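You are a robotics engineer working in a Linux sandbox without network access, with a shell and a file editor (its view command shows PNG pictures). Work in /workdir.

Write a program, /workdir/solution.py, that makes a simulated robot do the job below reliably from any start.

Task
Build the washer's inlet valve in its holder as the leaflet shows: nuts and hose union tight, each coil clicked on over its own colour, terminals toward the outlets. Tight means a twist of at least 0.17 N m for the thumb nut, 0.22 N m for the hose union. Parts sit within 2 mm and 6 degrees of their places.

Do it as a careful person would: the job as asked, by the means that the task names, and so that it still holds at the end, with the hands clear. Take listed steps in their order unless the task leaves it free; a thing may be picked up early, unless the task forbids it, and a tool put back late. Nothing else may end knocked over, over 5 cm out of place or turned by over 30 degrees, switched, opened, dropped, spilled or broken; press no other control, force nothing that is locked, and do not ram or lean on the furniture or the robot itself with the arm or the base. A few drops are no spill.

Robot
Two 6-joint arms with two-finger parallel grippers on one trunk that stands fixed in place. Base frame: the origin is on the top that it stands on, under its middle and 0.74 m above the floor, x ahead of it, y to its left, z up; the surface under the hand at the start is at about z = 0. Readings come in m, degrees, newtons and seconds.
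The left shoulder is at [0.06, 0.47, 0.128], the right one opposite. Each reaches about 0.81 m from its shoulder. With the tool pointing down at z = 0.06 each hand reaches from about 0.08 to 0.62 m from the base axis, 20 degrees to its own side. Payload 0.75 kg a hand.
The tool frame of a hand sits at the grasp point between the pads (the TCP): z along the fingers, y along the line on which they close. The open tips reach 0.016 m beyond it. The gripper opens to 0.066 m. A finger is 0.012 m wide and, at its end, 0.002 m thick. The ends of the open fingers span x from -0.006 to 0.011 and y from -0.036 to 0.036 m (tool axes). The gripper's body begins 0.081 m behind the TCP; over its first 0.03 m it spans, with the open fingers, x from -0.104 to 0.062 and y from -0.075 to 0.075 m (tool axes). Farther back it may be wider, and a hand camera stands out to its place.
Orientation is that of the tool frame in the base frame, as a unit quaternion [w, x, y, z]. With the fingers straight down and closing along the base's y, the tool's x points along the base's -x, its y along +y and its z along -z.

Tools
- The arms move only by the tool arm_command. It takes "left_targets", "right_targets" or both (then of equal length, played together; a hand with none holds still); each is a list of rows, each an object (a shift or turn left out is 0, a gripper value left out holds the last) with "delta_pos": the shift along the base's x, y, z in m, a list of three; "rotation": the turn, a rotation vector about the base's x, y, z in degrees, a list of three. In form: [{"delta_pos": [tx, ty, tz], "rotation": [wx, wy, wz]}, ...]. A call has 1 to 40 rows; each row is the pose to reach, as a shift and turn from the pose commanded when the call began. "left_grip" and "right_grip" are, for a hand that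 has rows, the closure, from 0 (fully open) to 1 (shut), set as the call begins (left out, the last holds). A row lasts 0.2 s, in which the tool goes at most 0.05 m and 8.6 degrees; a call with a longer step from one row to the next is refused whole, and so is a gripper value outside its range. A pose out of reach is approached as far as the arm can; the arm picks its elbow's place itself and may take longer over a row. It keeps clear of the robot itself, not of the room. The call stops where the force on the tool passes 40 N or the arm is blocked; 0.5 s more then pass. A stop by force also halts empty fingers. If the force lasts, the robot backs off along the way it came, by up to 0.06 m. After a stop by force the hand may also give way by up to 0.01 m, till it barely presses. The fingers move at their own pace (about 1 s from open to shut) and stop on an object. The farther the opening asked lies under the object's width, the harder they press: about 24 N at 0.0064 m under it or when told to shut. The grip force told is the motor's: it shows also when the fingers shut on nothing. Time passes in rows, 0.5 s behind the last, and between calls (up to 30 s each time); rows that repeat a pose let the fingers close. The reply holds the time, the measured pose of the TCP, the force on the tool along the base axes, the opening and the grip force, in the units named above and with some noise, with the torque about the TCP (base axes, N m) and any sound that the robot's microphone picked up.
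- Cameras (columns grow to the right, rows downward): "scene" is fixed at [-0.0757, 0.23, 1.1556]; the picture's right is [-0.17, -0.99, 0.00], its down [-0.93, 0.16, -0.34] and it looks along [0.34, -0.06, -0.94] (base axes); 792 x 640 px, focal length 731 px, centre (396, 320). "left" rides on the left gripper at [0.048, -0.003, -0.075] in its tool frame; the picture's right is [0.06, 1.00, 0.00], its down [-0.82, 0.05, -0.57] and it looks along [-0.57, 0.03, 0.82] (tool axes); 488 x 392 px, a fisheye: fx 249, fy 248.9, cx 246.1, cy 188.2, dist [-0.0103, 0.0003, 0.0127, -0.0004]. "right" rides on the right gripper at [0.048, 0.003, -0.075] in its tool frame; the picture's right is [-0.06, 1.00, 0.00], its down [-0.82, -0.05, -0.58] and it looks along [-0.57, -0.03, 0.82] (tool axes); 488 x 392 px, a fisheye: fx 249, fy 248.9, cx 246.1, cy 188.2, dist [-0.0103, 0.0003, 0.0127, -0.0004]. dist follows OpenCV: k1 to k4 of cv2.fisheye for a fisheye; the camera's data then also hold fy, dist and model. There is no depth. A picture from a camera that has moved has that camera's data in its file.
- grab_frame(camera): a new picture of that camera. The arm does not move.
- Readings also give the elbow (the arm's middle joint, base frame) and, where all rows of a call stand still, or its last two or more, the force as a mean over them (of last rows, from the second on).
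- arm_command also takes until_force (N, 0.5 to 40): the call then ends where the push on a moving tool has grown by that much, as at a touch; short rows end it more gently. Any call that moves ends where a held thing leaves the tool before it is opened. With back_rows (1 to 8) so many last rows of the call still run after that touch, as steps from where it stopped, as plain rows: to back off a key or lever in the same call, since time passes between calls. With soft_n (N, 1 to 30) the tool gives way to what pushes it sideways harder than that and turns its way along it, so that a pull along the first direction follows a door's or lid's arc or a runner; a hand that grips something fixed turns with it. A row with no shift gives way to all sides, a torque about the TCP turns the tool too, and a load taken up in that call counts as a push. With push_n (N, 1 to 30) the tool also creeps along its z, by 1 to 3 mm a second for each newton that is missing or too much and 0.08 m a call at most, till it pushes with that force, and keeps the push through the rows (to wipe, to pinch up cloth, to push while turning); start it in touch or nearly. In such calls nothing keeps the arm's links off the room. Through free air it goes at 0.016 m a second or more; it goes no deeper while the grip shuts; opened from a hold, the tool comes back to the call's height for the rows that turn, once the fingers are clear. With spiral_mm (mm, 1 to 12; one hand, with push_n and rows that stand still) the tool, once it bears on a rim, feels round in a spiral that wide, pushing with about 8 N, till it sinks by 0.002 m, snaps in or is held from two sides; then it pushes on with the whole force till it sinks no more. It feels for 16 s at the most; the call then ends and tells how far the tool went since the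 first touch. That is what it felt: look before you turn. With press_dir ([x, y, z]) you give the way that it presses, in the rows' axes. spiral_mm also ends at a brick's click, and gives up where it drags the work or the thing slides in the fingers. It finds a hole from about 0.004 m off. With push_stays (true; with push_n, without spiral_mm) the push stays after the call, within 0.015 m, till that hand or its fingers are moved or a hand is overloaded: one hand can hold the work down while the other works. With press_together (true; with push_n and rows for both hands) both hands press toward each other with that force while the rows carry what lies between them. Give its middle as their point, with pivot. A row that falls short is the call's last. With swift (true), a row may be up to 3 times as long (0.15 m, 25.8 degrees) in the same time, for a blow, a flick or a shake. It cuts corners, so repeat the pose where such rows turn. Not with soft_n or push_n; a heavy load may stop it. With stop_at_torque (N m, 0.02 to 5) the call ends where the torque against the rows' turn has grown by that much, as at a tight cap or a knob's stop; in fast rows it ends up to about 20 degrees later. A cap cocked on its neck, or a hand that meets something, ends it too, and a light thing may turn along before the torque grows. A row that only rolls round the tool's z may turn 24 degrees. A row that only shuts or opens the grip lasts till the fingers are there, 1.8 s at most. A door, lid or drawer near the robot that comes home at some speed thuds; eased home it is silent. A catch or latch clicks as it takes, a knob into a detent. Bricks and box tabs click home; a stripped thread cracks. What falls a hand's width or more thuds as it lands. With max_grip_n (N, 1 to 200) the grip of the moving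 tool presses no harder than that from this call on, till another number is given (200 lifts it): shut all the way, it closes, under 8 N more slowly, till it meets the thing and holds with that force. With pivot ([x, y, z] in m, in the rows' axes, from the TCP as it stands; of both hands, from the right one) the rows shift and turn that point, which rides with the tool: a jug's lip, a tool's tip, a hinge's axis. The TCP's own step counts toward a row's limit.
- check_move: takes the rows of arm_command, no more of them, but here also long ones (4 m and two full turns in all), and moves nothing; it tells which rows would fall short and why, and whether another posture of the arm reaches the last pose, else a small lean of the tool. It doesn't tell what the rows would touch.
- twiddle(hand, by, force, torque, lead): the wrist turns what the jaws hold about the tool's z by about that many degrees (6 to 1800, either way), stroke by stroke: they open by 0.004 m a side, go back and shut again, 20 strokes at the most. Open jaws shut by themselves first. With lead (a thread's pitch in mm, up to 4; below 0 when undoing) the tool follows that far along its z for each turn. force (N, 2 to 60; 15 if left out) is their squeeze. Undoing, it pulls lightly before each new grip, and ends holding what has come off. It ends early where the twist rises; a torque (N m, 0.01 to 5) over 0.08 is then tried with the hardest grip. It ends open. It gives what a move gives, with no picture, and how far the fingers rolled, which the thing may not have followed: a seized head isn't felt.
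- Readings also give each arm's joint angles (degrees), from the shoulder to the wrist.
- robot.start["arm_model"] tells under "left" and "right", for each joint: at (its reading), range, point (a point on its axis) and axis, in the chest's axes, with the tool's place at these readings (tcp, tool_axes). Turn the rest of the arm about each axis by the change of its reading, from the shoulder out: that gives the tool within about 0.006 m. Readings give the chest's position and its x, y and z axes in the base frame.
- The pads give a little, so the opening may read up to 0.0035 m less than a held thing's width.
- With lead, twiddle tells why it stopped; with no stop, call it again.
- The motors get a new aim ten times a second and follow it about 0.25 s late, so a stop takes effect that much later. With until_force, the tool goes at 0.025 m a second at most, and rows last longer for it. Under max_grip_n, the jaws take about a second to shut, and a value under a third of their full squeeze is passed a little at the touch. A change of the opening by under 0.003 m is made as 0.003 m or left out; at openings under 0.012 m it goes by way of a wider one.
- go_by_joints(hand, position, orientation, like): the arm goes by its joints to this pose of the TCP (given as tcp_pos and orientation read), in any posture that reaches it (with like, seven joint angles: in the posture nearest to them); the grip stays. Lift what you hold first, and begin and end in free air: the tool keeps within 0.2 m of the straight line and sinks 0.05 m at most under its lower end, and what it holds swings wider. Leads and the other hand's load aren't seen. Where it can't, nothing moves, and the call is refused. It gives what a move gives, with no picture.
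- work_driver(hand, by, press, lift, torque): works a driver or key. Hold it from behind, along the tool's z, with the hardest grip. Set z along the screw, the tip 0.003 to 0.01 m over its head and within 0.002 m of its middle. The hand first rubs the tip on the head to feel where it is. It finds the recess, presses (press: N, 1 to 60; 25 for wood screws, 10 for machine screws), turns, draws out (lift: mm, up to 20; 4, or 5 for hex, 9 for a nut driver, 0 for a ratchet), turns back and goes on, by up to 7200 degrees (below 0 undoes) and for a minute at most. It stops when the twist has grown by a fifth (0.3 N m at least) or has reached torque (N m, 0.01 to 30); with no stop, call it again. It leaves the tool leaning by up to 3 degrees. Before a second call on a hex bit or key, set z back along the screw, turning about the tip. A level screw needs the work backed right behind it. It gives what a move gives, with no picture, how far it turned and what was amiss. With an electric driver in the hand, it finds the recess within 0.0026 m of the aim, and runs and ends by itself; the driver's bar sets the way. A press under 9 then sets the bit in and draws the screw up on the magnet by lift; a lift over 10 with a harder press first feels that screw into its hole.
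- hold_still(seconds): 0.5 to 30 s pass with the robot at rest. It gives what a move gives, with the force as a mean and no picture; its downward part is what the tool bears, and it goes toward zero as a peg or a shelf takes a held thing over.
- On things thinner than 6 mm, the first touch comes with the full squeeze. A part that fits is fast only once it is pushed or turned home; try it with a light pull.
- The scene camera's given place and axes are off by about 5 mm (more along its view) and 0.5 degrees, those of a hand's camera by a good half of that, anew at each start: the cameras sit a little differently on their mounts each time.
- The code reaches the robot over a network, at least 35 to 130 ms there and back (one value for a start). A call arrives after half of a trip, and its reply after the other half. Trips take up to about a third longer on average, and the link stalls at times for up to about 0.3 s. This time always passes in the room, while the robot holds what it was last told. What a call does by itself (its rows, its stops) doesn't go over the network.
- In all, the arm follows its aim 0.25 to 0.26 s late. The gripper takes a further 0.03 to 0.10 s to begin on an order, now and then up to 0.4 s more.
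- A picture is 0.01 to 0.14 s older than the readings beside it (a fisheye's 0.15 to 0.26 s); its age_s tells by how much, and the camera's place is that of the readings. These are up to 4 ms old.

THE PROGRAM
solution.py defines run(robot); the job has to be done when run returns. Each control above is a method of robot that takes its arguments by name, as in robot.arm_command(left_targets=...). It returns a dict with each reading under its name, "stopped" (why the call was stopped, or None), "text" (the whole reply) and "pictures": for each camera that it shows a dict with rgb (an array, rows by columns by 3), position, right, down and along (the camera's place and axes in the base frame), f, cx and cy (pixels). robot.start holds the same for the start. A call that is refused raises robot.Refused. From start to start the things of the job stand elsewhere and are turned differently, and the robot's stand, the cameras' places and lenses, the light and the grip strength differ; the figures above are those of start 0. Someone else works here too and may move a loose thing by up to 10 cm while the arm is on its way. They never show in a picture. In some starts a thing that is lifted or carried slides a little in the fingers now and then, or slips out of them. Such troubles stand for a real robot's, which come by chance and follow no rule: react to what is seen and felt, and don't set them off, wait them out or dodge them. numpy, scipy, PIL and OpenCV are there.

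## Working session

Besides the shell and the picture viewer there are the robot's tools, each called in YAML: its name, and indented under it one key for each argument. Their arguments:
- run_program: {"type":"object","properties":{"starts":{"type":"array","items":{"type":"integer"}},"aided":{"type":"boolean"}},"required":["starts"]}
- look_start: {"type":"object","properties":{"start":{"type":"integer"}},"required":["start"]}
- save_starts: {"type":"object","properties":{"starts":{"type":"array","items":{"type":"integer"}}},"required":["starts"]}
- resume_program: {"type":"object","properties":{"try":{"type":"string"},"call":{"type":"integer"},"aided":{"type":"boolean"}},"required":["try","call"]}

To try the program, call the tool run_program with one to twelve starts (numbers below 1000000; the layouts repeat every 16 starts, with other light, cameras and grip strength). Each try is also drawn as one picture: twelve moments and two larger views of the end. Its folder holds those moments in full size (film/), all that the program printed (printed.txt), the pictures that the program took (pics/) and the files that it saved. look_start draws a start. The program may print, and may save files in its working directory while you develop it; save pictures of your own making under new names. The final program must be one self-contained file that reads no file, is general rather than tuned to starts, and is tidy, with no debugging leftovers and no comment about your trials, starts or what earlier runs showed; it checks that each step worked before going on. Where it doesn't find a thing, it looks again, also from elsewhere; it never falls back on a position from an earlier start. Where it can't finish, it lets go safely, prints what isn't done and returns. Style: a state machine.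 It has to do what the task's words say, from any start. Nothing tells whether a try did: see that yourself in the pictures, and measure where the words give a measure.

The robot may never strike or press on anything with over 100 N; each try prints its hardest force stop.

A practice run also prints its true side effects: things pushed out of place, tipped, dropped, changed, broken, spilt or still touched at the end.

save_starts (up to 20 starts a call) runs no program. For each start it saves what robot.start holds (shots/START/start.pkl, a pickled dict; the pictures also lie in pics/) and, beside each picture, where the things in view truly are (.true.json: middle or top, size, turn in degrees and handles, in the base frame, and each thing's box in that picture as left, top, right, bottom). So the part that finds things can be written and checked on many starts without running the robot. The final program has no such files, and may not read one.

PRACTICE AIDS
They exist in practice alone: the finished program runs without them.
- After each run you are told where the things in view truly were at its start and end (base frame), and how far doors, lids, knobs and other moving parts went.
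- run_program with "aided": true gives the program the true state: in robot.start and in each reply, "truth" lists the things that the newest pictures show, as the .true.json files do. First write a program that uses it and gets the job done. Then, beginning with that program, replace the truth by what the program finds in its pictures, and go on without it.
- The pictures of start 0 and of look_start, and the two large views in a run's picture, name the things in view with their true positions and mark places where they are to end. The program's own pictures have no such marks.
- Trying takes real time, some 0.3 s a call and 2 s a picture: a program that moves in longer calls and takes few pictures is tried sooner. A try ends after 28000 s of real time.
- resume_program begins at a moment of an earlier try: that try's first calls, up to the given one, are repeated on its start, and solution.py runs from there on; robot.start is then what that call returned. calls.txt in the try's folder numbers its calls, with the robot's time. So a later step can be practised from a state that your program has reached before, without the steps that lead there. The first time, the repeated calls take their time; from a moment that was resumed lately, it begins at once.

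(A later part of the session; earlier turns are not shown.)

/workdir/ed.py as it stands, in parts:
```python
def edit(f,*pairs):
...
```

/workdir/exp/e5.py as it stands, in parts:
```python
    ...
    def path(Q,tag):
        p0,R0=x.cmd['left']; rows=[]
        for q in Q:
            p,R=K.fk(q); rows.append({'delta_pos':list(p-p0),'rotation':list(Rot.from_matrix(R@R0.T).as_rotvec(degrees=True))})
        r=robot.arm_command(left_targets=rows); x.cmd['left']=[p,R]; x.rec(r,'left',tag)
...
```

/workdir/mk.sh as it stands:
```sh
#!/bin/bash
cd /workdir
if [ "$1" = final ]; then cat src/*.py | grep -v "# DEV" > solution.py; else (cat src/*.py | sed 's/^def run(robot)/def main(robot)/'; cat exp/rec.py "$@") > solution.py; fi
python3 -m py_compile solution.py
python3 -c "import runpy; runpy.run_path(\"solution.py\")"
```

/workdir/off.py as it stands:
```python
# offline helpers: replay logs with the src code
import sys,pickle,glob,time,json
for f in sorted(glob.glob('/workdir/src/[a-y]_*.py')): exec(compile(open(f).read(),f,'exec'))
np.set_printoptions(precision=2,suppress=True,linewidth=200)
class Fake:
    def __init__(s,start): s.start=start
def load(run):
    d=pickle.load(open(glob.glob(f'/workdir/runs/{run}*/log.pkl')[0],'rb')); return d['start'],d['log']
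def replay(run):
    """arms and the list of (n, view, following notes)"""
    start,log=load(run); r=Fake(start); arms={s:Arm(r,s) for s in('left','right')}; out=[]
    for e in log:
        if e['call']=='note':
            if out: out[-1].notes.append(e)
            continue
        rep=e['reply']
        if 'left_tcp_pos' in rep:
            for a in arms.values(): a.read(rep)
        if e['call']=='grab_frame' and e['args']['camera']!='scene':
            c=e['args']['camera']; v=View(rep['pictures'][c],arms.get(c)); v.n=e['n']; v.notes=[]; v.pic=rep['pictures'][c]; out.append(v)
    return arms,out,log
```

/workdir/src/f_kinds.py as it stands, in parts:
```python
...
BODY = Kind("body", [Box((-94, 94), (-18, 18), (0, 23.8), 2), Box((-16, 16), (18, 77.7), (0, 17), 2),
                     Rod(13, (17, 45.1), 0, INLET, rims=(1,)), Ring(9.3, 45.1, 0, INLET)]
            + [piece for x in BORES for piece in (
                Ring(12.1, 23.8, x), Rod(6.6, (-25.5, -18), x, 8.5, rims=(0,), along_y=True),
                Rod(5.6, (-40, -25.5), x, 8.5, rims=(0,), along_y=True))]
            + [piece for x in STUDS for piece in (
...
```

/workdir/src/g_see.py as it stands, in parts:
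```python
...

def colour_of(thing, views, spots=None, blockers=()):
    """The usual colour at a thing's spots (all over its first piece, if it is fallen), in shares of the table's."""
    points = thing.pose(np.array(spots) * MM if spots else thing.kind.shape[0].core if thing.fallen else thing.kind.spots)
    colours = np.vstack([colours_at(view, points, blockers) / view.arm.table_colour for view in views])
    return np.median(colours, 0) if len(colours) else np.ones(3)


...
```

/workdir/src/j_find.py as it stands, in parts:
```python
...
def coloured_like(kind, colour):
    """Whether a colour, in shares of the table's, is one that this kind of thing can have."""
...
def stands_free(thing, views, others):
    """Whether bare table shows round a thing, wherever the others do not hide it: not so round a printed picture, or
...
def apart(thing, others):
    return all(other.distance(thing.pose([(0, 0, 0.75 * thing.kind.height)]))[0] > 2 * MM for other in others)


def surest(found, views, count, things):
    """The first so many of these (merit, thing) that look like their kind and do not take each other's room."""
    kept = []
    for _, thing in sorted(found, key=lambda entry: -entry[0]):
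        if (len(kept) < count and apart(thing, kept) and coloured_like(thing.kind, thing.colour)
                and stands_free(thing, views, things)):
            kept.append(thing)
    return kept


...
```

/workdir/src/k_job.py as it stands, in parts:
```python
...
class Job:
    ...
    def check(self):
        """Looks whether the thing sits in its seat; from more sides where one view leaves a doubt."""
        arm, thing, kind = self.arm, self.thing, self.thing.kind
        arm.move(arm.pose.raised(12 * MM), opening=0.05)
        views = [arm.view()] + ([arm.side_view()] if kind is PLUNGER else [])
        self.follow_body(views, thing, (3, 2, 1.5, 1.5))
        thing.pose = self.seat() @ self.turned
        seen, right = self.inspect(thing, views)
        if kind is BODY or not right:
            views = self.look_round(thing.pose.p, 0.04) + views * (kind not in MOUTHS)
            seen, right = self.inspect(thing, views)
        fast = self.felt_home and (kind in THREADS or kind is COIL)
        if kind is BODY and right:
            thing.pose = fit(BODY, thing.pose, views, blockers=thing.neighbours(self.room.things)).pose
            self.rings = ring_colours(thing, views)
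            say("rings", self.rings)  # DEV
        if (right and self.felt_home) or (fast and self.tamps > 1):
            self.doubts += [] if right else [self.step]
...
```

View /workdir/v/m.png

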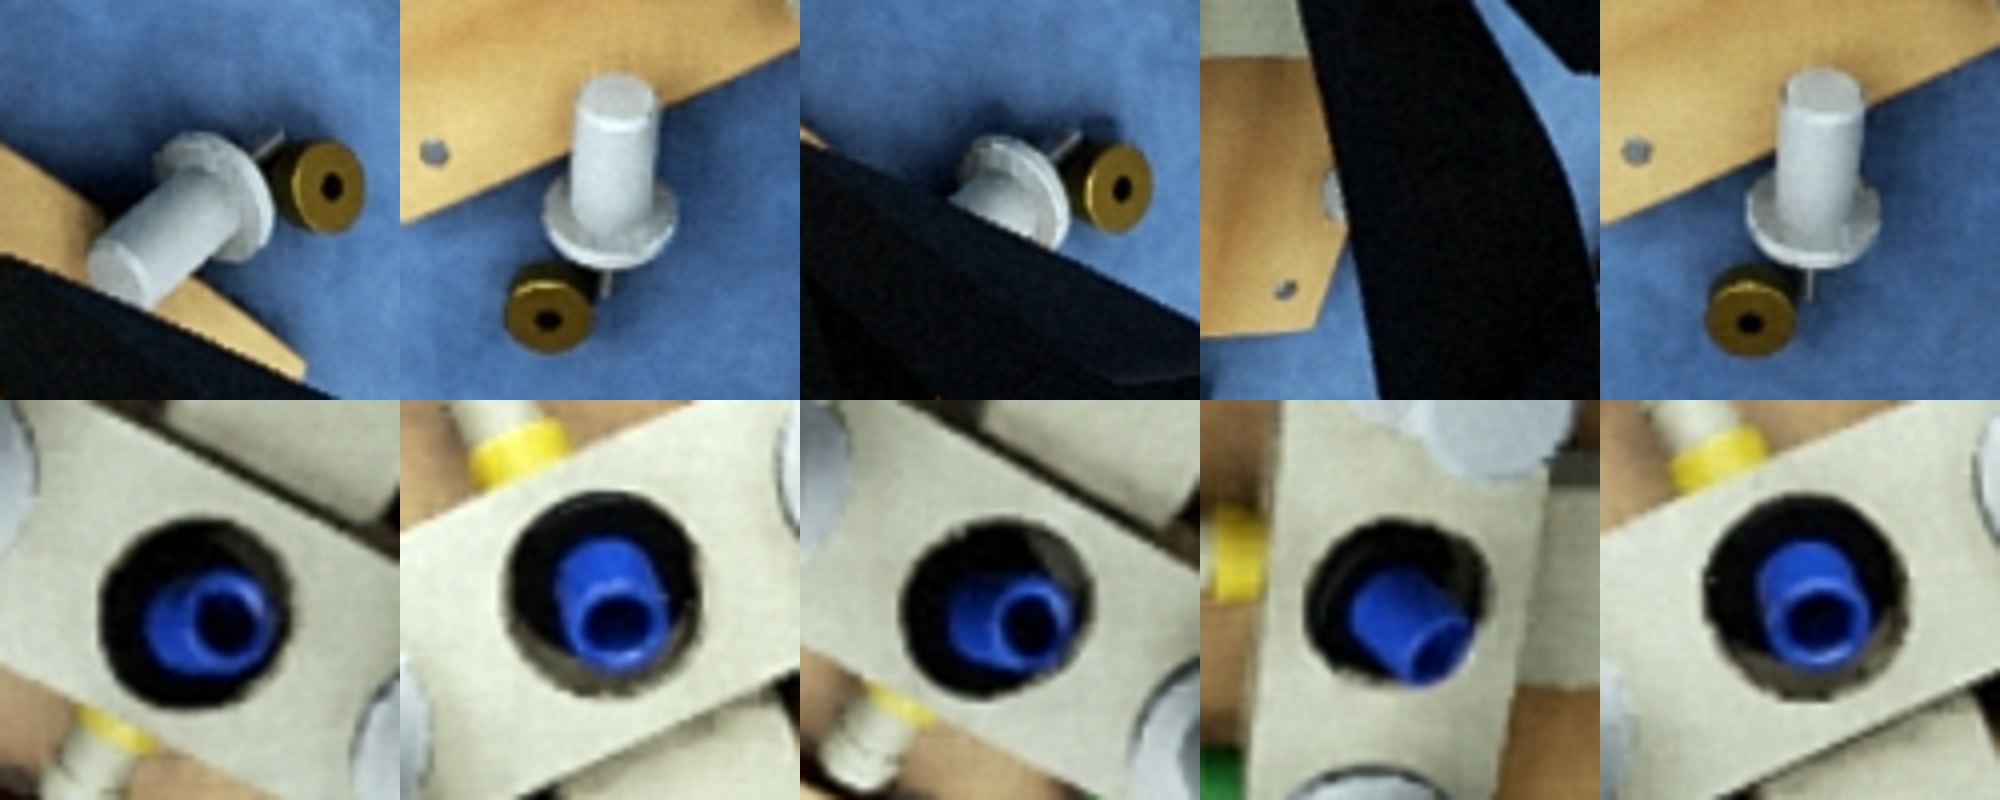

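```bash
cd /workdir/src; python3 - <<'EOF'
import sys; sys.path.insert(0,'/workdir')
from ed import edit
edit('k_job.py',('''        if kind is BODY or not right:
''','''        if kind is BODY or not right or (self.tamps and not self.felt_home):
'''))
edit('g_see.py',('''def colour_of(thing''','''UNSEEN = np.ones(3)     # the colour of what no view shows


def colour_of(thing'''),('if len(colours) else np.ones(3)','if len(colours) else UNSEEN'))
edit('j_find.py',('''        if (len(kept) < count and apart(thing, kept) and coloured_like(thing.kind, thing.colour)
                and stands_free(thing, views, things)):''','''        if (len(kept) < count and apart(thing, kept) and thing.colour is not UNSEEN
                and coloured_like(thing.kind, thing.colour) and stands_free(thing, views, things)):'''))
EOF
rm -rf __pycache__; cd ..; ./mk.sh; cat t29.py | head -30; cat rm.py | head -30; (time python3 rm.py 17 | tail -30) 2>&1 | cut -c1-160 > v/a.txt & python3 t29.py 2>&1 | cut -c1-170 | tail -50 > v/b.txt; wait; cat v/a.txt v/b.txt
```

```text
exec(open('/workdir/sr.py').read())
for run,n,job,V,L in searches():
    job.room.things.remove(job.thing); place=job.thing.middle; t0=time.time(); kind=job.thing.kind; known=len(job.room.of_kind(kind))
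    job.take_stock(V,place[:2]+[[-.17],[.17]],place); say(run,n,len(V),'->',known,len(job.room.of_kind(kind)),[k.name for k in job.missing],time.time()-t0)
# offline: take_stock + choose for every step on the saved surveys
exec(open("/workdir/off.py").read()); exec(open("/workdir/sv.py").read().replace("from off import *",""))
exec(open('/workdir/exp/rec.py').read())
class _R: start=None; Refused=Exception
REC=Rec(_R())
def job_of(s):
    A,V=survey(s); j=object.__new__(Job); j.arms=A; j.arm=A[0]; j.room,j.built,j.todo=Room(),[],list(STEPS); j.surveys=1; j.thing=j.held=None; j.rings=['red','yellow','green']
    j.take_stock(V,Room.AREA); j.room.map_table(V); return j,[k.name for k in j.missing]
if __name__=='__main__':
  _say=say
  for s in map(int,sys.argv[1:]):
    t0=time.time(); say=lambda *a:0; j,ok=job_of(s); print('start',s,ok,'%.0f s'%(time.time()-t0)); out=[]
    while j.todo:
        t0=time.time()
        try: j.choose()
        except Trouble as e: out.append('%s: %s'%(j.todo.pop(0).name,e)); continue
        r=j.route; out.append('%s %s%.1f%s(%d)%s'%(j.step.kind.name[-5:],r.arm.side[0],r.cost,'R'*r.relay,heading_and_lean(r.hold.R)[1][:2].round(2).__abs__().max()/DEG,'[%.0fs]'%(time.time()-t0) if time.time()-t0>3 else '')); j.thing.pose=r.goal
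        if not r.relay: j.built.append(j.thing); j.todo.pop(0); j.thing=None
        if len(out)>30: break
    print('  '+'; '.join(out),flush=True)
start 17 [] 46 s
  body l1.4(9); hragm l2.7(0)[6s]; hragm l2.7(0)[4s]; hragm l3.7(14); unger l0.6(0); unger l1.3(14); unger r1.2(0)[5s];  tube l0.3(0);  tube l0.3(0);  tube l0.3

real	1m28.039s
user	1m18.328s
sys	0m0.933s
   cand thumb nut [186.6  26.5  10.9] y178.4 s0.69 90.01 0.74 [1.71 1.06 0.31]
   cand thumb nut [186.7  26.5  10.8] y178.1 s0.69 90.02 0.74 [1.71 1.06 0.31]
   cand thumb nut [186.6  26.5  10.8] y179.2 s0.70 90.70 0.70 [1.7  1.05 0.31]
   cand thumb nut [ 184.3 -130.9   32. ] y79.4 s0.44 89.46 0.44 [1.27 0.58 0.24]
found thumb nut [186.6  26.5  10.9] y178.4 s0.69
043_start69 547 4 -> 1 2 [] 7.82
   cand thumb nut [125.9 137.2  10.9] y99.4 s0.67 90.01 0.72 [1.11 0.64 0.17]
found thumb nut [125.9 137.2  10.9] y99.4 s0.67
043_start69 580 4 -> 1 2 [] 7.17
   cand thumb nut [404.7 471.3  10.8] y133.3 s0.67 90.01 0.72 [1.14 0.67 0.16]
   cand thumb nut [410.9 464.3  -0.8] y0.1 s0.43 5.87 0.43 [1.18 0.67 0.17]
found thumb nut [404.7 471.3  10.8] y133.3 s0.67
043_start69 724 4 -> 1 2 [] 3.26
   cand thumb nut [404.6 471.3  10.9] y133.7 s0.67 90.01 0.72 [1.08 0.62 0.16]
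   cand thumb nut [411.7 463.8  -0.4] y0.5 s0.43 10.17 0.43 [1.11 0.62 0.15]
found thumb nut [404.6 471.3  10.9] y133.7 s0.67
043_start69 742 4 -> 1 2 [] 3.22
043_start69 861 4 -> 1 1 ['thumb nut'] 8.61
   cand thumb nut [ 388.9 -209.     0.2] y0.0 s0.79 0.00816 0.84 [1.32 0.76 0.19]
   cand thumb nut [ 388.9 -209.     0.1] y0.0 s0.79 0.003977 0.84 [1.32 0.76 0.19]
   cand thumb nut [ 389.3 -209.1    0.9] y0.0 s0.82 2.66 0.82 [1.32 0.76 0.19]
found thumb nut [ 388.9 -209.     0.2] y0.0 s0.79
043_start70 651 4 -> 1 2 [] 5.67
   cand guide tube [179.4 293.7  -0. ] y-0.0 s0.72 0.01738 0.77 [2.   1.57 1.33]
   cand guide tube [179.4 293.7  -0. ] y-0.0 s0.72 0.00959 0.77 [2.   1.57 1.33]
   cand guide tube [179.2 293.7   0.1] y-0.0 s0.72 0.71 0.72 [2.   1.57 1.33]
found guide tube [179.4 293.7  -0. ] y-0.0 s0.72
043_start71 426 4 -> 2 3 [] 11.90
   cand thumb nut [ 340.5 -138.    13.8] y180.0 s0.65 179.99 0.70 [1.39 0.89 0.37]
   cand thumb nut [ 340.5 -137.9   13.9] y180.0 s0.65 179.99 0.70 [1.38 0.91 0.37]
   cand thumb nut [ 340.3 -138.1   14. ] y180.0 s0.67 176.54 0.67 [1.41 0.89 0.36]
   cand thumb nut [ 340.6 -138.3   -0.1] y0.0 s0.55 0.0005965 0.60 [1.49 0.99 0.35]
found thumb nut [ 340.5 -138.    13.8] y180.0 s0.65
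043_start74 647 4 -> 1 2 [] 5.68
   cand thumb nut [ 426.7 -334.4   10.9] y-114.3 s0.66 90.00 0.71 [0.96 0.57 0.19]
   cand thumb nut [ 440.  -329.5    9.4] y160.1 s0.43 84.69 0.43 [0.8  0.51 0.23]
found thumb nut [ 426.7 -334.4   10.9] y-114.3 s0.66
043_start74 678 4 -> 1 2 [] 3.66
   cand thumb nut [ 427.2 -337.6   10.8] y-108.1 s0.62 90.01 0.67 [1.01 0.62 0.2 ]
found thumb nut [ 427.2 -337.6   10.8] y-108.1 s0.62
043_start74 703 4 -> 1 2 [] 3.62
   cand thumb nut [ 427.1 -337.4   10.8] y-111.1 s0.67 90.01 0.72 [0.93 0.59 0.2 ]
found thumb nut [ 427.1 -337.4   10.8] y-111.1 s0.67
043_start74 728 4 -> 1 2 [] 4.50
   cand thumb nut [  29.3 -119.3    0.1] y-0.0 s0.76 0.004697 0.81 [1.52 0.93 0.28]
   cand thumb nut [  29.3 -119.3    0.1] y-0.0 s0.76 0.002469 0.81 [1.52 0.93 0.28]
   cand thumb nut [  29.7 -119.3    0.4] y-0.0 s0.78 2.07 0.78 [1.52 0.93 0.28]
   cand thumb nut [  32.3 -110.3    9.1] y-109.7 s0.42 87.98 0.42 [1.41 0.88 0.28]
found thumb nut [  29.3 -119.3    0.1] y-0.0 s0.76
043_start74 885 3 -> 1 2 [] 5.32
```

```bash
cd /workdir; cp -r src src_bak17; ./mk.sh final; cp solution.py solution_051.py; grep -n -E "say\(|DEV|checkpoint|open\(" solution.py; wc -l solution.py; python3 -m pyflakes solution.py 2>/dev/null
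```

```text
2187:    def reopen(self, thing):
2203:                self.reopen(thing)
2210:        if not self.inspect(under, views)[1] and self.reopen(under):
2254 solution.py
```

run_program:
  starts: [116,117,118,119,120,121,122,123,124,125]

```text
start 116: the program ran to its end; ended at 2028 s after 1151 calls; force stops 0; side effects: none; picture: runs/051_start116/film.png
truly, at the start (base frame, m): valve body middle [0.378, 0.378, 0.024], turned -83.0 degrees; diaphragm middle [0.203, 0.258, 0.008], turned -112.0 degrees; plunger middle [0.11, -0.136, 0.02], turned -65.0 degrees; guide tube middle [0.373, 0.17, 0.021], turned -112.0 degrees; diaphragm middle [0.138, 0.214, 0.008], turned -63.0 degrees; plunger middle [0.127, -0.172, 0.02], turned -65.0 degrees; guide tube middle [0.142, 0.297, 0.021], turned -99.0 degrees; diaphragm middle [0.271, 0.25, 0.008], turned -67.0 degrees; plunger middle [0.144, -0.208, 0.02], turned -65.0 degrees; guide tube middle [0.261, 0.407, 0.021], turned -111.0 degrees; clamp plate middle [0.518, -0.172, 0.016], turned -103.0 degrees; inlet strainer middle [0.271, 0.325, 0.014], turned -94.0 degrees; seal ring middle [0.164, -0.251, 0.025], turned -65.0 degrees; red coil middle [0.265, -0.266, 0.013], turned -67.0 degrees; yellow coil middle [0.27, -0.108, 0.013], turned -96.0 degrees; green coil middle [0.301, -0.169, 0.013], turned -85.0 degrees
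truly, at the end (base frame, m): valve body middle [0.26, 0.081, 0.036], turned -90.0 degrees; guide tube middle [0.241, 0.121, 0.052], turned 168.0 degrees; guide tube middle [0.241, 0.081, 0.052], turned -145.0 degrees; guide tube middle [0.241, 0.041, 0.052], turned -140.0 degrees; clamp plate middle [0.241, 0.081, 0.042], turned -90.0 degrees; red coil middle [0.237, 0.12, 0.057], turned -90.0 degrees; yellow coil middle [0.237, 0.081, 0.057], turned -90.0 degrees; green coil middle [0.237, 0.04, 0.057], turned -89.0 degrees; thumb nut middle [0.241, 0.001, 0.052], turned -8.0 degrees; thumb nut middle [0.241, 0.161, 0.052], turned -38.0 degrees; hose union middle [0.303, 0.081, 0.071], turned 8.0 degrees; plunger block middle [0.137, -0.196, 0.013], turned -65.0 degrees; leaflet middle [0.571, 0.418, 0.133], turned -92.0 degrees; plate rest middle [0.518, -0.171, 0.007], turned -103.0 degrees
The valve is built.

start 117: the program ran to its end; ended at 1932 s after 1107 calls; force stops 0; side effects: none; picture: runs/051_start117/film.png
truly, at the start (base frame, m): valve body middle [0.443, 0.389, 0.024], turned -91.0 degrees; diaphragm middle [0.351, 0.297, 0.008], turned -117.0 degrees; plunger middle [0.163, -0.014, 0.02], turned -78.0 degrees; guide tube middle [0.42, 0.213, 0.021], turned -118.0 degrees; diaphragm middle [0.271, 0.25, 0.008], turned -61.0 degrees; plunger middle [0.171, -0.053, 0.02], turned -78.0 degrees; guide tube middle [0.19, 0.318, 0.021], turned -127.0 degrees; diaphragm middle [0.23, 0.368, 0.008], turned -98.0 degrees; plunger middle [0.179, -0.092, 0.02], turned -78.0 degrees; guide tube middle [0.308, 0.376, 0.021], turned -119.0 degrees; clamp plate middle [0.513, -0.12, 0.016], turned -63.0 degrees; inlet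 strainer middle [0.314, 0.46, 0.014], turned -107.0 degrees; seal ring middle [0.189, -0.138, 0.025], turned -78.0 degrees; red coil middle [0.339, -0.261, 0.013], turned -68.0 degrees; yellow coil middle [0.304, -0.094, 0.013], turned -118.0 degrees; green coil middle [0.342, -0.193, 0.013], turned -115.0 degrees
truly, at the end (base frame, m): valve body middle [0.309, 0.08, 0.036], turned -90.0 degrees; guide tube middle [0.291, 0.12, 0.052], turned -86.0 degrees; guide tube middle [0.291, 0.08, 0.052], turned -156.0 degrees; guide tube middle [0.291, 0.04, 0.052], turned 154.0 degrees; clamp plate middle [0.29, 0.08, 0.042], turned -90.0 degrees; red coil middle [0.286, 0.12, 0.057], turned -90.0 degrees; yellow coil middle [0.286, 0.08, 0.057], turned -90.0 degrees; green coil middle [0.286, 0.04, 0.057], turned -90.0 degrees; thumb nut middle [0.29, 0.0, 0.052], turned -36.0 degrees; thumb nut middle [0.29, 0.16, 0.052], turned -57.0 degrees; hose union middle [0.352, 0.08, 0.071], turned -17.0 degrees; plunger block middle [0.174, -0.077, 0.013], turned -79.0 degrees; leaflet middle [0.625, 0.415, 0.133], turned -91.0 degrees; plate rest middle [0.513, -0.12, 0.007], turned -63.0 degrees
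The valve is built.

start 118: the program ran to its end; ended at 2048 s after 1155 calls; force stops 0; side effects: none; picture: runs/051_start118/film.png
truly, at the start (base frame, m): valve body middle [0.367, 0.356, 0.024], turned -92.0 degrees; diaphragm middle [0.135, 0.209, 0.008], turned -64.0 degrees; plunger middle [0.208, -0.162, 0.02], turned -124.0 degrees; guide tube middle [0.139, 0.263, 0.021], turned -97.0 degrees; diaphragm middle [0.204, 0.275, 0.008], turned -65.0 degrees; plunger middle [0.186, -0.195, 0.02], turned -124.0 degrees; guide tube middle [0.267, 0.336, 0.021], turned -100.0 degrees; diaphragm middle [0.276, 0.253, 0.008], turned -74.0 degrees; plunger middle [0.163, -0.228, 0.02], turned -124.0 degrees; guide tube middle [0.251, 0.387, 0.021], turned -93.0 degrees; clamp plate middle [0.528, -0.113, 0.016], turned -52.0 degrees; inlet strainer middle [0.239, 0.474, 0.014], turned -55.0 degrees; seal ring middle [0.136, -0.267, 0.025], turned -124.0 degrees; red coil middle [0.273, -0.24, 0.013], turned -86.0 degrees; yellow coil middle [0.226, -0.083, 0.013], turned -68.0 degrees; green coil middle [0.304, -0.142, 0.013], turned -81.0 degrees
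truly, at the end (base frame, m): valve body middle [0.26, 0.08, 0.036], turned -90.0 degrees; guide tube middle [0.241, 0.121, 0.052], turned -54.0 degrees; guide tube middle [0.241, 0.081, 0.052], turned -84.0 degrees; guide tube middle [0.241, 0.041, 0.052], turned -128.0 degrees; clamp plate middle [0.241, 0.081, 0.042], turned 90.0 degrees; red coil middle [0.237, 0.12, 0.057], turned -89.0 degrees; yellow coil middle [0.237, 0.08, 0.057], turned -90.0 degrees; green coil middle [0.237, 0.04, 0.057], turned -89.0 degrees; thumb nut middle [0.241, 0.16, 0.052], turned -24.0 degrees; thumb nut middle [0.241, 0.0, 0.052], turned -110.0 degrees; hose union middle [0.303, 0.08, 0.071], turned -48.0 degrees; plunger block middle [0.17, -0.218, 0.013], turned -124.0 degrees; leaflet middle [0.584, 0.404, 0.133], turned -84.0 degrees; plate rest middle [0.529, -0.112, 0.007], turned -52.0 degrees
right coil: it slipped out of the fingers
The valve is built.

start 119: the program ran to its end; ended at 2113 s after 1215 calls; force stops 0; side effects: none; picture: runs/051_start119/film.png
truly, at the start (base frame, m): valve body middle [0.385, 0.274, 0.024], turned -76.0 degrees; diaphragm middle [0.141, 0.224, 0.008], turned -120.0 degrees; plunger middle [0.138, -0.057, 0.02], turned -76.0 degrees; guide tube middle [0.251, 0.264, 0.021], turned -93.0 degrees; diaphragm middle [0.105, 0.293, 0.008], turned -123.0 degrees; plunger middle [0.148, -0.096, 0.02], turned -76.0 degrees; guide tube middle [0.259, 0.332, 0.021], turned -80.0 degrees; diaphragm middle [0.187, 0.38, 0.008], turned -70.0 degrees; plunger middle [0.157, -0.134, 0.02], turned -76.0 degrees; guide tube middle [0.253, 0.412, 0.021], turned -85.0 degrees; clamp plate middle [0.49, -0.183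, 0.016], turned -88.0 degrees; inlet strainer middle [0.115, 0.352, 0.014], turned -91.0 degrees; seal ring middle [0.168, -0.18, 0.025], turned -76.0 degrees; red coil middle [0.253, -0.237, 0.013], turned -100.0 degrees; yellow coil middle [0.301, -0.116, 0.013], turned -106.0 degrees; green coil middle [0.27, -0.18, 0.013], turned -93.0 degrees
truly, at the end (base frame, m): valve body middle [0.259, 0.079, 0.036], turned -90.0 degrees; guide tube middle [0.24, 0.119, 0.052], turned -121.0 degrees; guide tube middle [0.24, 0.079, 0.052], turned -96.0 degrees; guide tube middle [0.24, 0.04, 0.052], turned -128.0 degrees; clamp plate middle [0.24, 0.08, 0.042], turned 90.0 degrees; red coil middle [0.236, 0.119, 0.057], turned -89.0 degrees; yellow coil middle [0.236, 0.079, 0.057], turned -90.0 degrees; green coil middle [0.236, 0.039, 0.057], turned -90.0 degrees; thumb nut middle [0.24, 0.159, 0.052], turned -134.0 degrees; thumb nut middle [0.24, -0.001, 0.052], turned -110.0 degrees; hose union middle [0.302, 0.08, 0.071], turned -105.0 degrees; plate rest middle [0.491, -0.183, 0.007], turned -88.0 degrees; leaflet middle [0.595, 0.401, 0.133], turned -93.0 degrees; plunger block middle [0.154, -0.114, 0.013], turned -77.0 degrees
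middle guide tube: it is no longer where it was
clamp plate: it slipped out of the fingers
seal: it is no longer where it was
The valve is built.

start 120: the program ran to its end; ended at 2016 s after 1203 calls; force stops 0; side effects: none; picture: runs/051_start120/film.png
truly, at the start (base frame, m): valve body middle [0.464, 0.284, 0.024], turned -94.0 degrees; diaphragm middle [0.175, 0.218, 0.008], turned -98.0 degrees; plunger middle [0.156, -0.075, 0.02], turned -73.0 degrees; guide tube middle [0.36, 0.235, 0.021], turned -75.0 degrees; diaphragm middle [0.236, 0.306, 0.008], turned -91.0 degrees; plunger middle [0.168, -0.113, 0.02], turned -73.0 degrees; guide tube middle [0.317, 0.323, 0.021], turned -77.0 degrees; diaphragm middle [0.191, 0.268, 0.008], turned -124.0 degrees; plunger middle [0.179, -0.151, 0.02], turned -73.0 degrees; guide tube middle [0.359, 0.387, 0.021], turned -102.0 degrees; clamp plate middle [0.534, -0.076, 0.016], turned -76.0 degrees; inlet strainer middle [0.189, 0.445, 0.014], turned -104.0 degrees; seal ring middle [0.193, -0.196, 0.025], turned -73.0 degrees; red coil middle [0.261, -0.111, 0.013], turned -86.0 degrees; yellow coil middle [0.327, -0.082, 0.013], turned -65.0 degrees; green coil middle [0.353, -0.144, 0.013], turned -115.0 degrees
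truly, at the end (base frame, m): valve body middle [0.309, 0.08, 0.036], turned -90.0 degrees; guide tube middle [0.291, 0.121, 0.052], turned -59.0 degrees; guide tube middle [0.291, 0.081, 0.052], turned -64.0 degrees; guide tube middle [0.29, 0.041, 0.052], turned -112.0 degrees; clamp plate middle [0.291, 0.081, 0.042], turned -90.0 degrees; red coil middle [0.286, 0.12, 0.057], turned -90.0 degrees; yellow coil middle [0.286, 0.081, 0.057], turned -90.0 degrees; green coil middle [0.286, 0.04, 0.057], turned -90.0 degrees; thumb nut middle [0.29, 0.16, 0.052], turned -17.0 degrees; thumb nut middle [0.291, 0.0, 0.052], turned -102.0 degrees; hose union middle [0.352, 0.08, 0.071], turned 23.0 degrees; plunger block middle [0.175, -0.138, 0.013], turned -74.0 degrees; leaflet middle [0.647, 0.434, 0.133], turned -90.0 degrees; plate rest middle [0.534, -0.075, 0.007], turned -76.0 degrees
seal: it does not go in
The valve is built.

start 121: the program ran to its end; ended at 1953 s after 1149 calls; force stops 0; side effects: none; picture: runs/051_start121/film.png
truly, at the start (base frame, m): valve body middle [0.436, 0.335, 0.024], turned -92.0 degrees; diaphragm middle [0.268, 0.254, 0.008], turned -80.0 degrees; plunger middle [0.161, -0.014, 0.02], turned -99.0 degrees; guide tube middle [0.195, 0.199, 0.021], turned -100.0 degrees; diaphragm middle [0.194, 0.341, 0.008], turned -108.0 degrees; plunger middle [0.155, -0.054, 0.02], turned -99.0 degrees; guide tube middle [0.328, 0.301, 0.021], turned -88.0 degrees; diaphragm middle [0.24, 0.418, 0.008], turned -58.0 degrees; plunger middle [0.149, -0.093, 0.02], turned -99.0 degrees; guide tube middle [0.329, 0.381, 0.021], turned -100.0 degrees; clamp plate middle [0.52, -0.054, 0.016], turned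 -108.0 degrees; inlet strainer middle [0.215, 0.468, 0.014], turned -73.0 degrees; seal ring middle [0.141, -0.14, 0.025], turned -99.0 degrees; red coil middle [0.224, -0.179, 0.013], turned -63.0 degrees; yellow coil middle [0.342, -0.119, 0.013], turned -103.0 degrees; green coil middle [0.293, -0.193, 0.013], turned -110.0 degrees
truly, at the end (base frame, m): valve body middle [0.31, 0.081, 0.036], turned -90.0 degrees; guide tube middle [0.291, 0.12, 0.052], turned -51.0 degrees; guide tube middle [0.291, 0.08, 0.052], turned -150.0 degrees; guide tube middle [0.291, 0.041, 0.052], turned -101.0 degrees; clamp plate middle [0.291, 0.081, 0.042], turned -90.0 degrees; red coil middle [0.287, 0.121, 0.057], turned -90.0 degrees; yellow coil middle [0.287, 0.08, 0.057], turned -89.0 degrees; green coil middle [0.287, 0.041, 0.057], turned -90.0 degrees; thumb nut middle [0.291, 0.161, 0.052], turned -49.0 degrees; thumb nut middle [0.291, 0.001, 0.052], turned -71.0 degrees; hose union middle [0.353, 0.081, 0.071], turned 22.0 degrees; leaflet middle [0.624, 0.409, 0.133], turned -87.0 degrees; plunger block middle [0.151, -0.078, 0.013], turned -98.0 degrees
The valve is built.

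start 122: the program ran to its end; ended at 1930 s after 1080 calls; force stops 0; side effects: none; picture: runs/051_start122/film.png
truly, at the start (base frame, m): valve body middle [0.327, 0.325, 0.024], turned -97.0 degrees; diaphragm middle [0.137, 0.231, 0.008], turned -76.0 degrees; plunger middle [0.113, -0.155, 0.02], turned -64.0 degrees; guide tube middle [0.328, 0.178, 0.021], turned -121.0 degrees; diaphragm middle [0.086, 0.248, 0.008], turned -119.0 degrees; plunger middle [0.13, -0.191, 0.02], turned -64.0 degrees; guide tube middle [0.208, 0.326, 0.021], turned -99.0 degrees; diaphragm middle [0.183, 0.274, 0.008], turned -103.0 degrees; plunger middle [0.148, -0.227, 0.02], turned -64.0 degrees; guide tube middle [0.209, 0.414, 0.021], turned -71.0 degrees; clamp plate middle [0.443, -0.157, 0.016], turned -95.0 degrees; inlet strainer middle [0.025, 0.321, 0.014], turned -54.0 degrees; seal ring middle [0.168, -0.269, 0.025], turned -64.0 degrees; red coil middle [0.248, -0.259, 0.013], turned -76.0 degrees; yellow coil middle [0.337, -0.029, 0.013], turned -120.0 degrees; green coil middle [0.242, -0.146, 0.013], turned -75.0 degrees
truly, at the end (base frame, m): valve body middle [0.209, 0.08, 0.036], turned -90.0 degrees; guide tube middle [0.19, 0.12, 0.052], turned 164.0 degrees; guide tube middle [0.19, 0.081, 0.052], turned -173.0 degrees; guide tube middle [0.19, 0.04, 0.052], turned -116.0 degrees; clamp plate middle [0.19, 0.08, 0.042], turned -90.0 degrees; red coil middle [0.186, 0.12, 0.057], turned -89.0 degrees; yellow coil middle [0.186, 0.08, 0.057], turned -89.0 degrees; green coil middle [0.186, 0.04, 0.057], turned -90.0 degrees; thumb nut middle [0.19, 0.16, 0.052], turned -59.0 degrees; thumb nut middle [0.19,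 0.0, 0.052], turned -41.0 degrees; hose union middle [0.252, 0.08, 0.071], turned -53.0 degrees; plunger block middle [0.141, -0.218, 0.013], turned -64.0 degrees; leaflet middle [0.517, 0.445, 0.133], turned -88.0 degrees; plate rest middle [0.442, -0.157, 0.007], turned -96.0 degrees
The valve is built.

start 123: the program ran to its end; ended at 2274 s after 1316 calls; force stops 0; side effects: none; picture: runs/051_start123/film.png
truly, at the start (base frame, m): valve body middle [0.279, 0.349, 0.024], turned -99.0 degrees; diaphragm middle [0.001, 0.173, 0.008], turned -82.0 degrees; plunger middle [0.009, -0.154, 0.02], turned -82.0 degrees; guide tube middle [0.276, 0.112, 0.021], turned -98.0 degrees; diaphragm middle [0.032, 0.218, 0.008], turned -112.0 degrees; plunger middle [0.015, -0.193, 0.02], turned -82.0 degrees; guide tube middle [0.151, 0.205, 0.021], turned -86.0 degrees; diaphragm middle [0.042, 0.316, 0.008], turned -80.0 degrees; plunger middle [0.02, -0.233, 0.02], turned -82.0 degrees; guide tube middle [0.045, 0.268, 0.021], turned -106.0 degrees; clamp plate middle [0.336, -0.268, 0.016], turned -69.0 degrees; inlet strainer middle [0.162, 0.314, 0.014], turned -102.0 degrees; seal ring middle [0.027, -0.279, 0.025], turned -82.0 degrees; red coil middle [0.159, -0.275, 0.013], turned -122.0 degrees; yellow coil middle [0.155, -0.163, 0.013], turned -105.0 degrees; green coil middle [0.092, -0.186, 0.013], turned -83.0 degrees
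truly, at the end (base frame, m): valve body middle [0.16, 0.031, 0.036], turned -90.0 degrees; guide tube middle [0.141, 0.031, 0.052], turned -105.0 degrees; guide tube middle [0.141, 0.071, 0.052], turned -132.0 degrees; guide tube middle [0.141, -0.009, 0.052], turned -65.0 degrees; clamp plate middle [0.141, 0.03, 0.042], turned -90.0 degrees; inlet strainer middle [0.202, 0.031, 0.058], turned -114.0 degrees; red coil middle [0.137, 0.071, 0.057], turned -90.0 degrees; yellow coil middle [0.137, 0.031, 0.057], turned -89.0 degrees; green coil middle [0.137, -0.009, 0.057], turned -90.0 degrees; thumb nut middle [0.141, 0.111, 0.052], turned -40.0 degrees; thumb nut middle [0.141, -0.049, 0.052], turned -74.0 degrees; hose union middle [0.203, 0.031, 0.071], turned -59.0 degrees; plate rest middle [0.336, -0.268, 0.007], turned -69.0 degrees; leaflet middle [0.482, 0.401, 0.133], turned -90.0 degrees; plunger block middle [0.019, -0.223, 0.013], turned -81.0 degrees
left thumb nut: it slipped out of the fingers
left thumb nut: it slipped out of the fingers
seal: it does not go in
seal: it does not go in
middle coil: it does not go in
middle coil: it does not go in
The valve is built.

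start 124: the program ran to its end; ended at 2045 s after 1222 calls; force stops 0; side effects: none; picture: runs/051_start124/film.png
truly, at the start (base frame, m): valve body middle [0.429, 0.364, 0.024], turned -98.0 degrees; diaphragm middle [0.182, 0.223, 0.008], turned -83.0 degrees; plunger middle [0.176, -0.117, 0.02], turned -61.0 degrees; guide tube middle [0.448, 0.195, 0.021], turned -65.0 degrees; diaphragm middle [0.255, 0.31, 0.008], turned -110.0 degrees; plunger middle [0.195, -0.151, 0.02], turned -61.0 degrees; guide tube middle [0.202, 0.277, 0.021], turned -117.0 degrees; diaphragm middle [0.273, 0.419, 0.008], turned -59.0 degrees; plunger middle [0.215, -0.186, 0.02], turned -61.0 degrees; guide tube middle [0.324, 0.428, 0.021], turned -90.0 degrees; clamp plate middle [0.5, -0.083, 0.016], turned -80.0 degrees; inlet strainer middle [0.202, 0.361, 0.014], turned -119.0 degrees; seal ring middle [0.238, -0.227, 0.025], turned -61.0 degrees; red coil middle [0.389, -0.274, 0.013], turned -72.0 degrees; yellow coil middle [0.308, -0.124, 0.013], turned -86.0 degrees; green coil middle [0.332, -0.216, 0.013], turned -103.0 degrees
truly, at the end (base frame, m): valve body middle [0.309, 0.08, 0.036], turned -90.0 degrees; guide tube middle [0.291, 0.12, 0.052], turned -104.0 degrees; guide tube middle [0.291, 0.08, 0.052], turned -116.0 degrees; guide tube middle [0.29, 0.04, 0.052], turned -150.0 degrees; clamp plate middle [0.291, 0.081, 0.042], turned -90.0 degrees; red coil middle [0.286, 0.12, 0.057], turned -90.0 degrees; yellow coil middle [0.286, 0.08, 0.057], turned -90.0 degrees; green coil middle [0.286, 0.04, 0.057], turned -90.0 degrees; thumb nut middle [0.29, 0.16, 0.052], turned -159.0 degrees; thumb nut middle [0.29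, 0.0, 0.052], turned -76.0 degrees; hose union middle [0.352, 0.08, 0.071], turned 9.0 degrees; plunger block middle [0.207, -0.174, 0.013], turned -61.0 degrees; leaflet middle [0.65, 0.348, 0.133], turned -90.0 degrees; plate rest middle [0.5, -0.083, 0.007], turned -80.0 degrees
seal: it is no longer where it was
The valve is built.

start 125: the program ran to its end; ended at 2133 s after 1272 calls; force stops 0; side effects: none; picture: runs/051_start125/film.png
truly, at the start (base frame, m): valve body middle [0.423, 0.367, 0.024], turned -87.0 degrees; diaphragm middle [0.137, 0.167, 0.008], turned -81.0 degrees; plunger middle [0.171, -0.084, 0.02], turned -110.0 degrees; guide tube middle [0.314, 0.251, 0.021], turned -114.0 degrees; diaphragm middle [0.155, 0.319, 0.008], turned -65.0 degrees; plunger middle [0.157, -0.122, 0.02], turned -110.0 degrees; guide tube middle [0.312, 0.313, 0.021], turned -90.0 degrees; diaphragm middle [0.211, 0.293, 0.008], turned -90.0 degrees; plunger middle [0.143, -0.16, 0.02], turned -110.0 degrees; guide tube middle [0.314, 0.387, 0.021], turned -102.0 degrees; clamp plate middle [0.526, -0.177, 0.016], turned -87.0 degrees; inlet strainer middle [0.167, 0.379, 0.014], turned -99.0 degrees; seal ring middle [0.127, -0.204, 0.025], turned -110.0 degrees; red coil middle [0.342, -0.288, 0.013], turned -94.0 degrees; yellow coil middle [0.326, -0.088, 0.013], turned -113.0 degrees; green coil middle [0.295, -0.16, 0.013], turned -125.0 degrees
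truly, at the end (base frame, m): valve body middle [0.309, 0.081, 0.036], turned -90.0 degrees; guide tube middle [0.291, 0.12, 0.052], turned -138.0 degrees; guide tube middle [0.291, 0.08, 0.052], turned -76.0 degrees; guide tube middle [0.29, 0.041, 0.052], turned -128.0 degrees; clamp plate middle [0.291, 0.081, 0.042], turned -90.0 degrees; red coil middle [0.286, 0.121, 0.057], turned -90.0 degrees; yellow coil middle [0.286, 0.08, 0.057], turned -89.0 degrees; green coil middle [0.286, 0.041, 0.057], turned -90.0 degrees; thumb nut middle [0.29, 0.161, 0.052], turned -42.0 degrees; thumb nut middle [0.29, 0.001, 0.052], turned -85.0 degrees; hose union middle [0.352, 0.081, 0.071], turned -42.0 degrees; plunger block middle [0.148, -0.149, 0.013], turned -110.0 degrees; plate rest middle [0.526, -0.177, 0.007], turned -87.0 degrees; leaflet middle [0.629, 0.426, 0.133], turned -89.0 degrees
The valve is built.
```

```bash
cd /workdir; cmp solution.py solution_051.py && echo "solution.py is the tested build"; cat t34.py; echo ------; cat t37.py; echo ------; cat t33.py
```

```text
solution.py is the tested build
import glob
from PIL import Image,ImageDraw
P={100:(284,403,890,951,1252),101:(266,386,878,930,1204),102:(283,409,918,973,1238),103:(268,377,902,967,1328),104:(389,502,986,1043,1336),
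105:(276,398,825,909,1197),106:(283,394,813,863,1118),107:(262,382,842,869,1075),108:(275,412,858,909,1189),109:(255,391,857,907,1174)}
for name,S in (('a',range(100,105)),('b',range(105,110))):
    W=Image.new('RGB',(5*390,5*330))
    for i,s in enumerate(S):
        for j,n in enumerate(P[s]):
            im=Image.open(glob.glob(f'runs/045_start{s}/pics/{n}_*.png')[0]).convert('RGB').crop((94,20,394,274)).resize((390,330),Image.BICUBIC)
            ImageDraw.Draw(im).text((3,3),f'{s}/{n} '+('diaphragms','plungers','strainer','seal','coils')[j],fill='yellow'); W.paste(im,(390*j,330*i))
    W.save(f'v/final_{name}.png')
------
exec(open('/workdir/t33.py').read().split("if __name__")[0].replace("045_start","046_start"))
B={110:(.191,.081),112:(.291,.081)}
for s in B: print(s,len(visits(s)),' '.join('%s%d:%s'%(v[-1][1],len(v),v[-1][0].split('/')[-1].split('_')[0]) for v in visits(s)))
------
# the program's own check pictures, cropped round the seats
exec(open('/workdir/off.py').read())
from PIL import Image,ImageDraw
B={100:(.241,.081),101:(.2905,.08),102:(.241,.081),103:(.241,.081),104:(.291,.081),105:(.29,.08),106:(.191,.081),107:(.139,.031),108:(.291,.081),109:(.291,.08)}
M={'left':Pose(np.array([47.5,-3.03,-74.8])*MM,turn(np.radians([-28.08,-26.46,83.6]))),'right':Pose(np.array([47.4,2.9,-74.35])*MM,turn(np.radians([-26.83,-28.58,90.2])))}
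def pics(s):
    for f in sorted(glob.glob(f'/workdir/runs/045_start{s}/pics/*.json'),key=lambda f:int(f.split('/')[-1].split('_')[0])):
        side=f.split('_')[-1][:-5]
        if side in M: d=json.load(open(f)); yield f[:-5]+'.png',d,camera_pose(d)@M[side].inverse
def visits(s):
    bx,by=B[s]; seats={'L':(bx,by+.04),'M':(bx,by),'R':(bx,by-.04),'NL':(bx,by+.08),'NR':(bx,by-.08),'I':(bx+.062,by)}; out=[]; last=None
    for f,d,T in list(pics(s))[36:]:
        tip=T(np.array([0,0,.045])); k=min(seats,key=lambda k:np.hypot(*(tip[:2]-seats[k]))); near=np.hypot(*(tip[:2]-seats[k]))<.05 and T.p[2]>.055
        if near: (out[-1].append((f,k)) if last else out.append([(f,k)]))
        last=near
    return out
if __name__=='__main__':
    for s in B: print(s,len(visits(s)),' '.join('%s%d:%s'%(v[-1][1],len(v),v[-1][0].split('/')[-1].split('_')[0]) for v in visits(s)))
```

```bash
cd /workdir && cmp solution.py solution_051.py && echo same && echo ---- && cat t33.py && echo ---- && cat t34.py && echo ---- && cat t37.py && ls runs | tail -12
```

```text
same
----
# the program's own check pictures, cropped round the seats
exec(open('/workdir/off.py').read())
from PIL import Image,ImageDraw
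B={100:(.241,.081),101:(.2905,.08),102:(.241,.081),103:(.241,.081),104:(.291,.081),105:(.29,.08),106:(.191,.081),107:(.139,.031),108:(.291,.081),109:(.291,.08)}
M={'left':Pose(np.array([47.5,-3.03,-74.8])*MM,turn(np.radians([-28.08,-26.46,83.6]))),'right':Pose(np.array([47.4,2.9,-74.35])*MM,turn(np.radians([-26.83,-28.58,90.2])))}
def pics(s):
    for f in sorted(glob.glob(f'/workdir/runs/045_start{s}/pics/*.json'),key=lambda f:int(f.split('/')[-1].split('_')[0])):
        side=f.split('_')[-1][:-5]
        if side in M: d=json.load(open(f)); yield f[:-5]+'.png',d,camera_pose(d)@M[side].inverse
def visits(s):
    bx,by=B[s]; seats={'L':(bx,by+.04),'M':(bx,by),'R':(bx,by-.04),'NL':(bx,by+.08),'NR':(bx,by-.08),'I':(bx+.062,by)}; out=[]; last=None
    for f,d,T in list(pics(s))[36:]:
        tip=T(np.array([0,0,.045])); k=min(seats,key=lambda k:np.hypot(*(tip[:2]-seats[k]))); near=np.hypot(*(tip[:2]-seats[k]))<.05 and T.p[2]>.055
        if near: (out[-1].append((f,k)) if last else out.append([(f,k)]))
        last=near
    return out
if __name__=='__main__':
    for s in B: print(s,len(visits(s)),' '.join('%s%d:%s'%(v[-1][1],len(v),v[-1][0].split('/')[-1].split('_')[0]) for v in visits(s)))
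----
import glob
from PIL import Image,ImageDraw
P={100:(284,403,890,951,1252),101:(266,386,878,930,1204),102:(283,409,918,973,1238),103:(268,377,902,967,1328),104:(389,502,986,1043,1336),
105:(276,398,825,909,1197),106:(283,394,813,863,1118),107:(262,382,842,869,1075),108:(275,412,858,909,1189),109:(255,391,857,907,1174)}
for name,S in (('a',range(100,105)),('b',range(105,110))):
    W=Image.new('RGB',(5*390,5*330))
    for i,s in enumerate(S):
        for j,n in enumerate(P[s]):
            im=Image.open(glob.glob(f'runs/045_start{s}/pics/{n}_*.png')[0]).convert('RGB').crop((94,20,394,274)).resize((390,330),Image.BICUBIC)
            ImageDraw.Draw(im).text((3,3),f'{s}/{n} '+('diaphragms','plungers','strainer','seal','coils')[j],fill='yellow'); W.paste(im,(390*j,330*i))
    W.save(f'v/final_{name}.png')
----
exec(open('/workdir/t33.py').read().split("if __name__")[0].replace("045_start","046_start"))
B={110:(.191,.081),112:(.291,.081)}
for s in B: print(s,len(visits(s)),' '.join('%s%d:%s'%(v[-1][1],len(v),v[-1][0].split('/')[-1].split('_')[0]) for v in visits(s)))
049_start112
050_start112
051_start116
051_start117
051_start118
051_start119
051_start120
051_start121
051_start122
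051_start123
051_start124
051_start125
```

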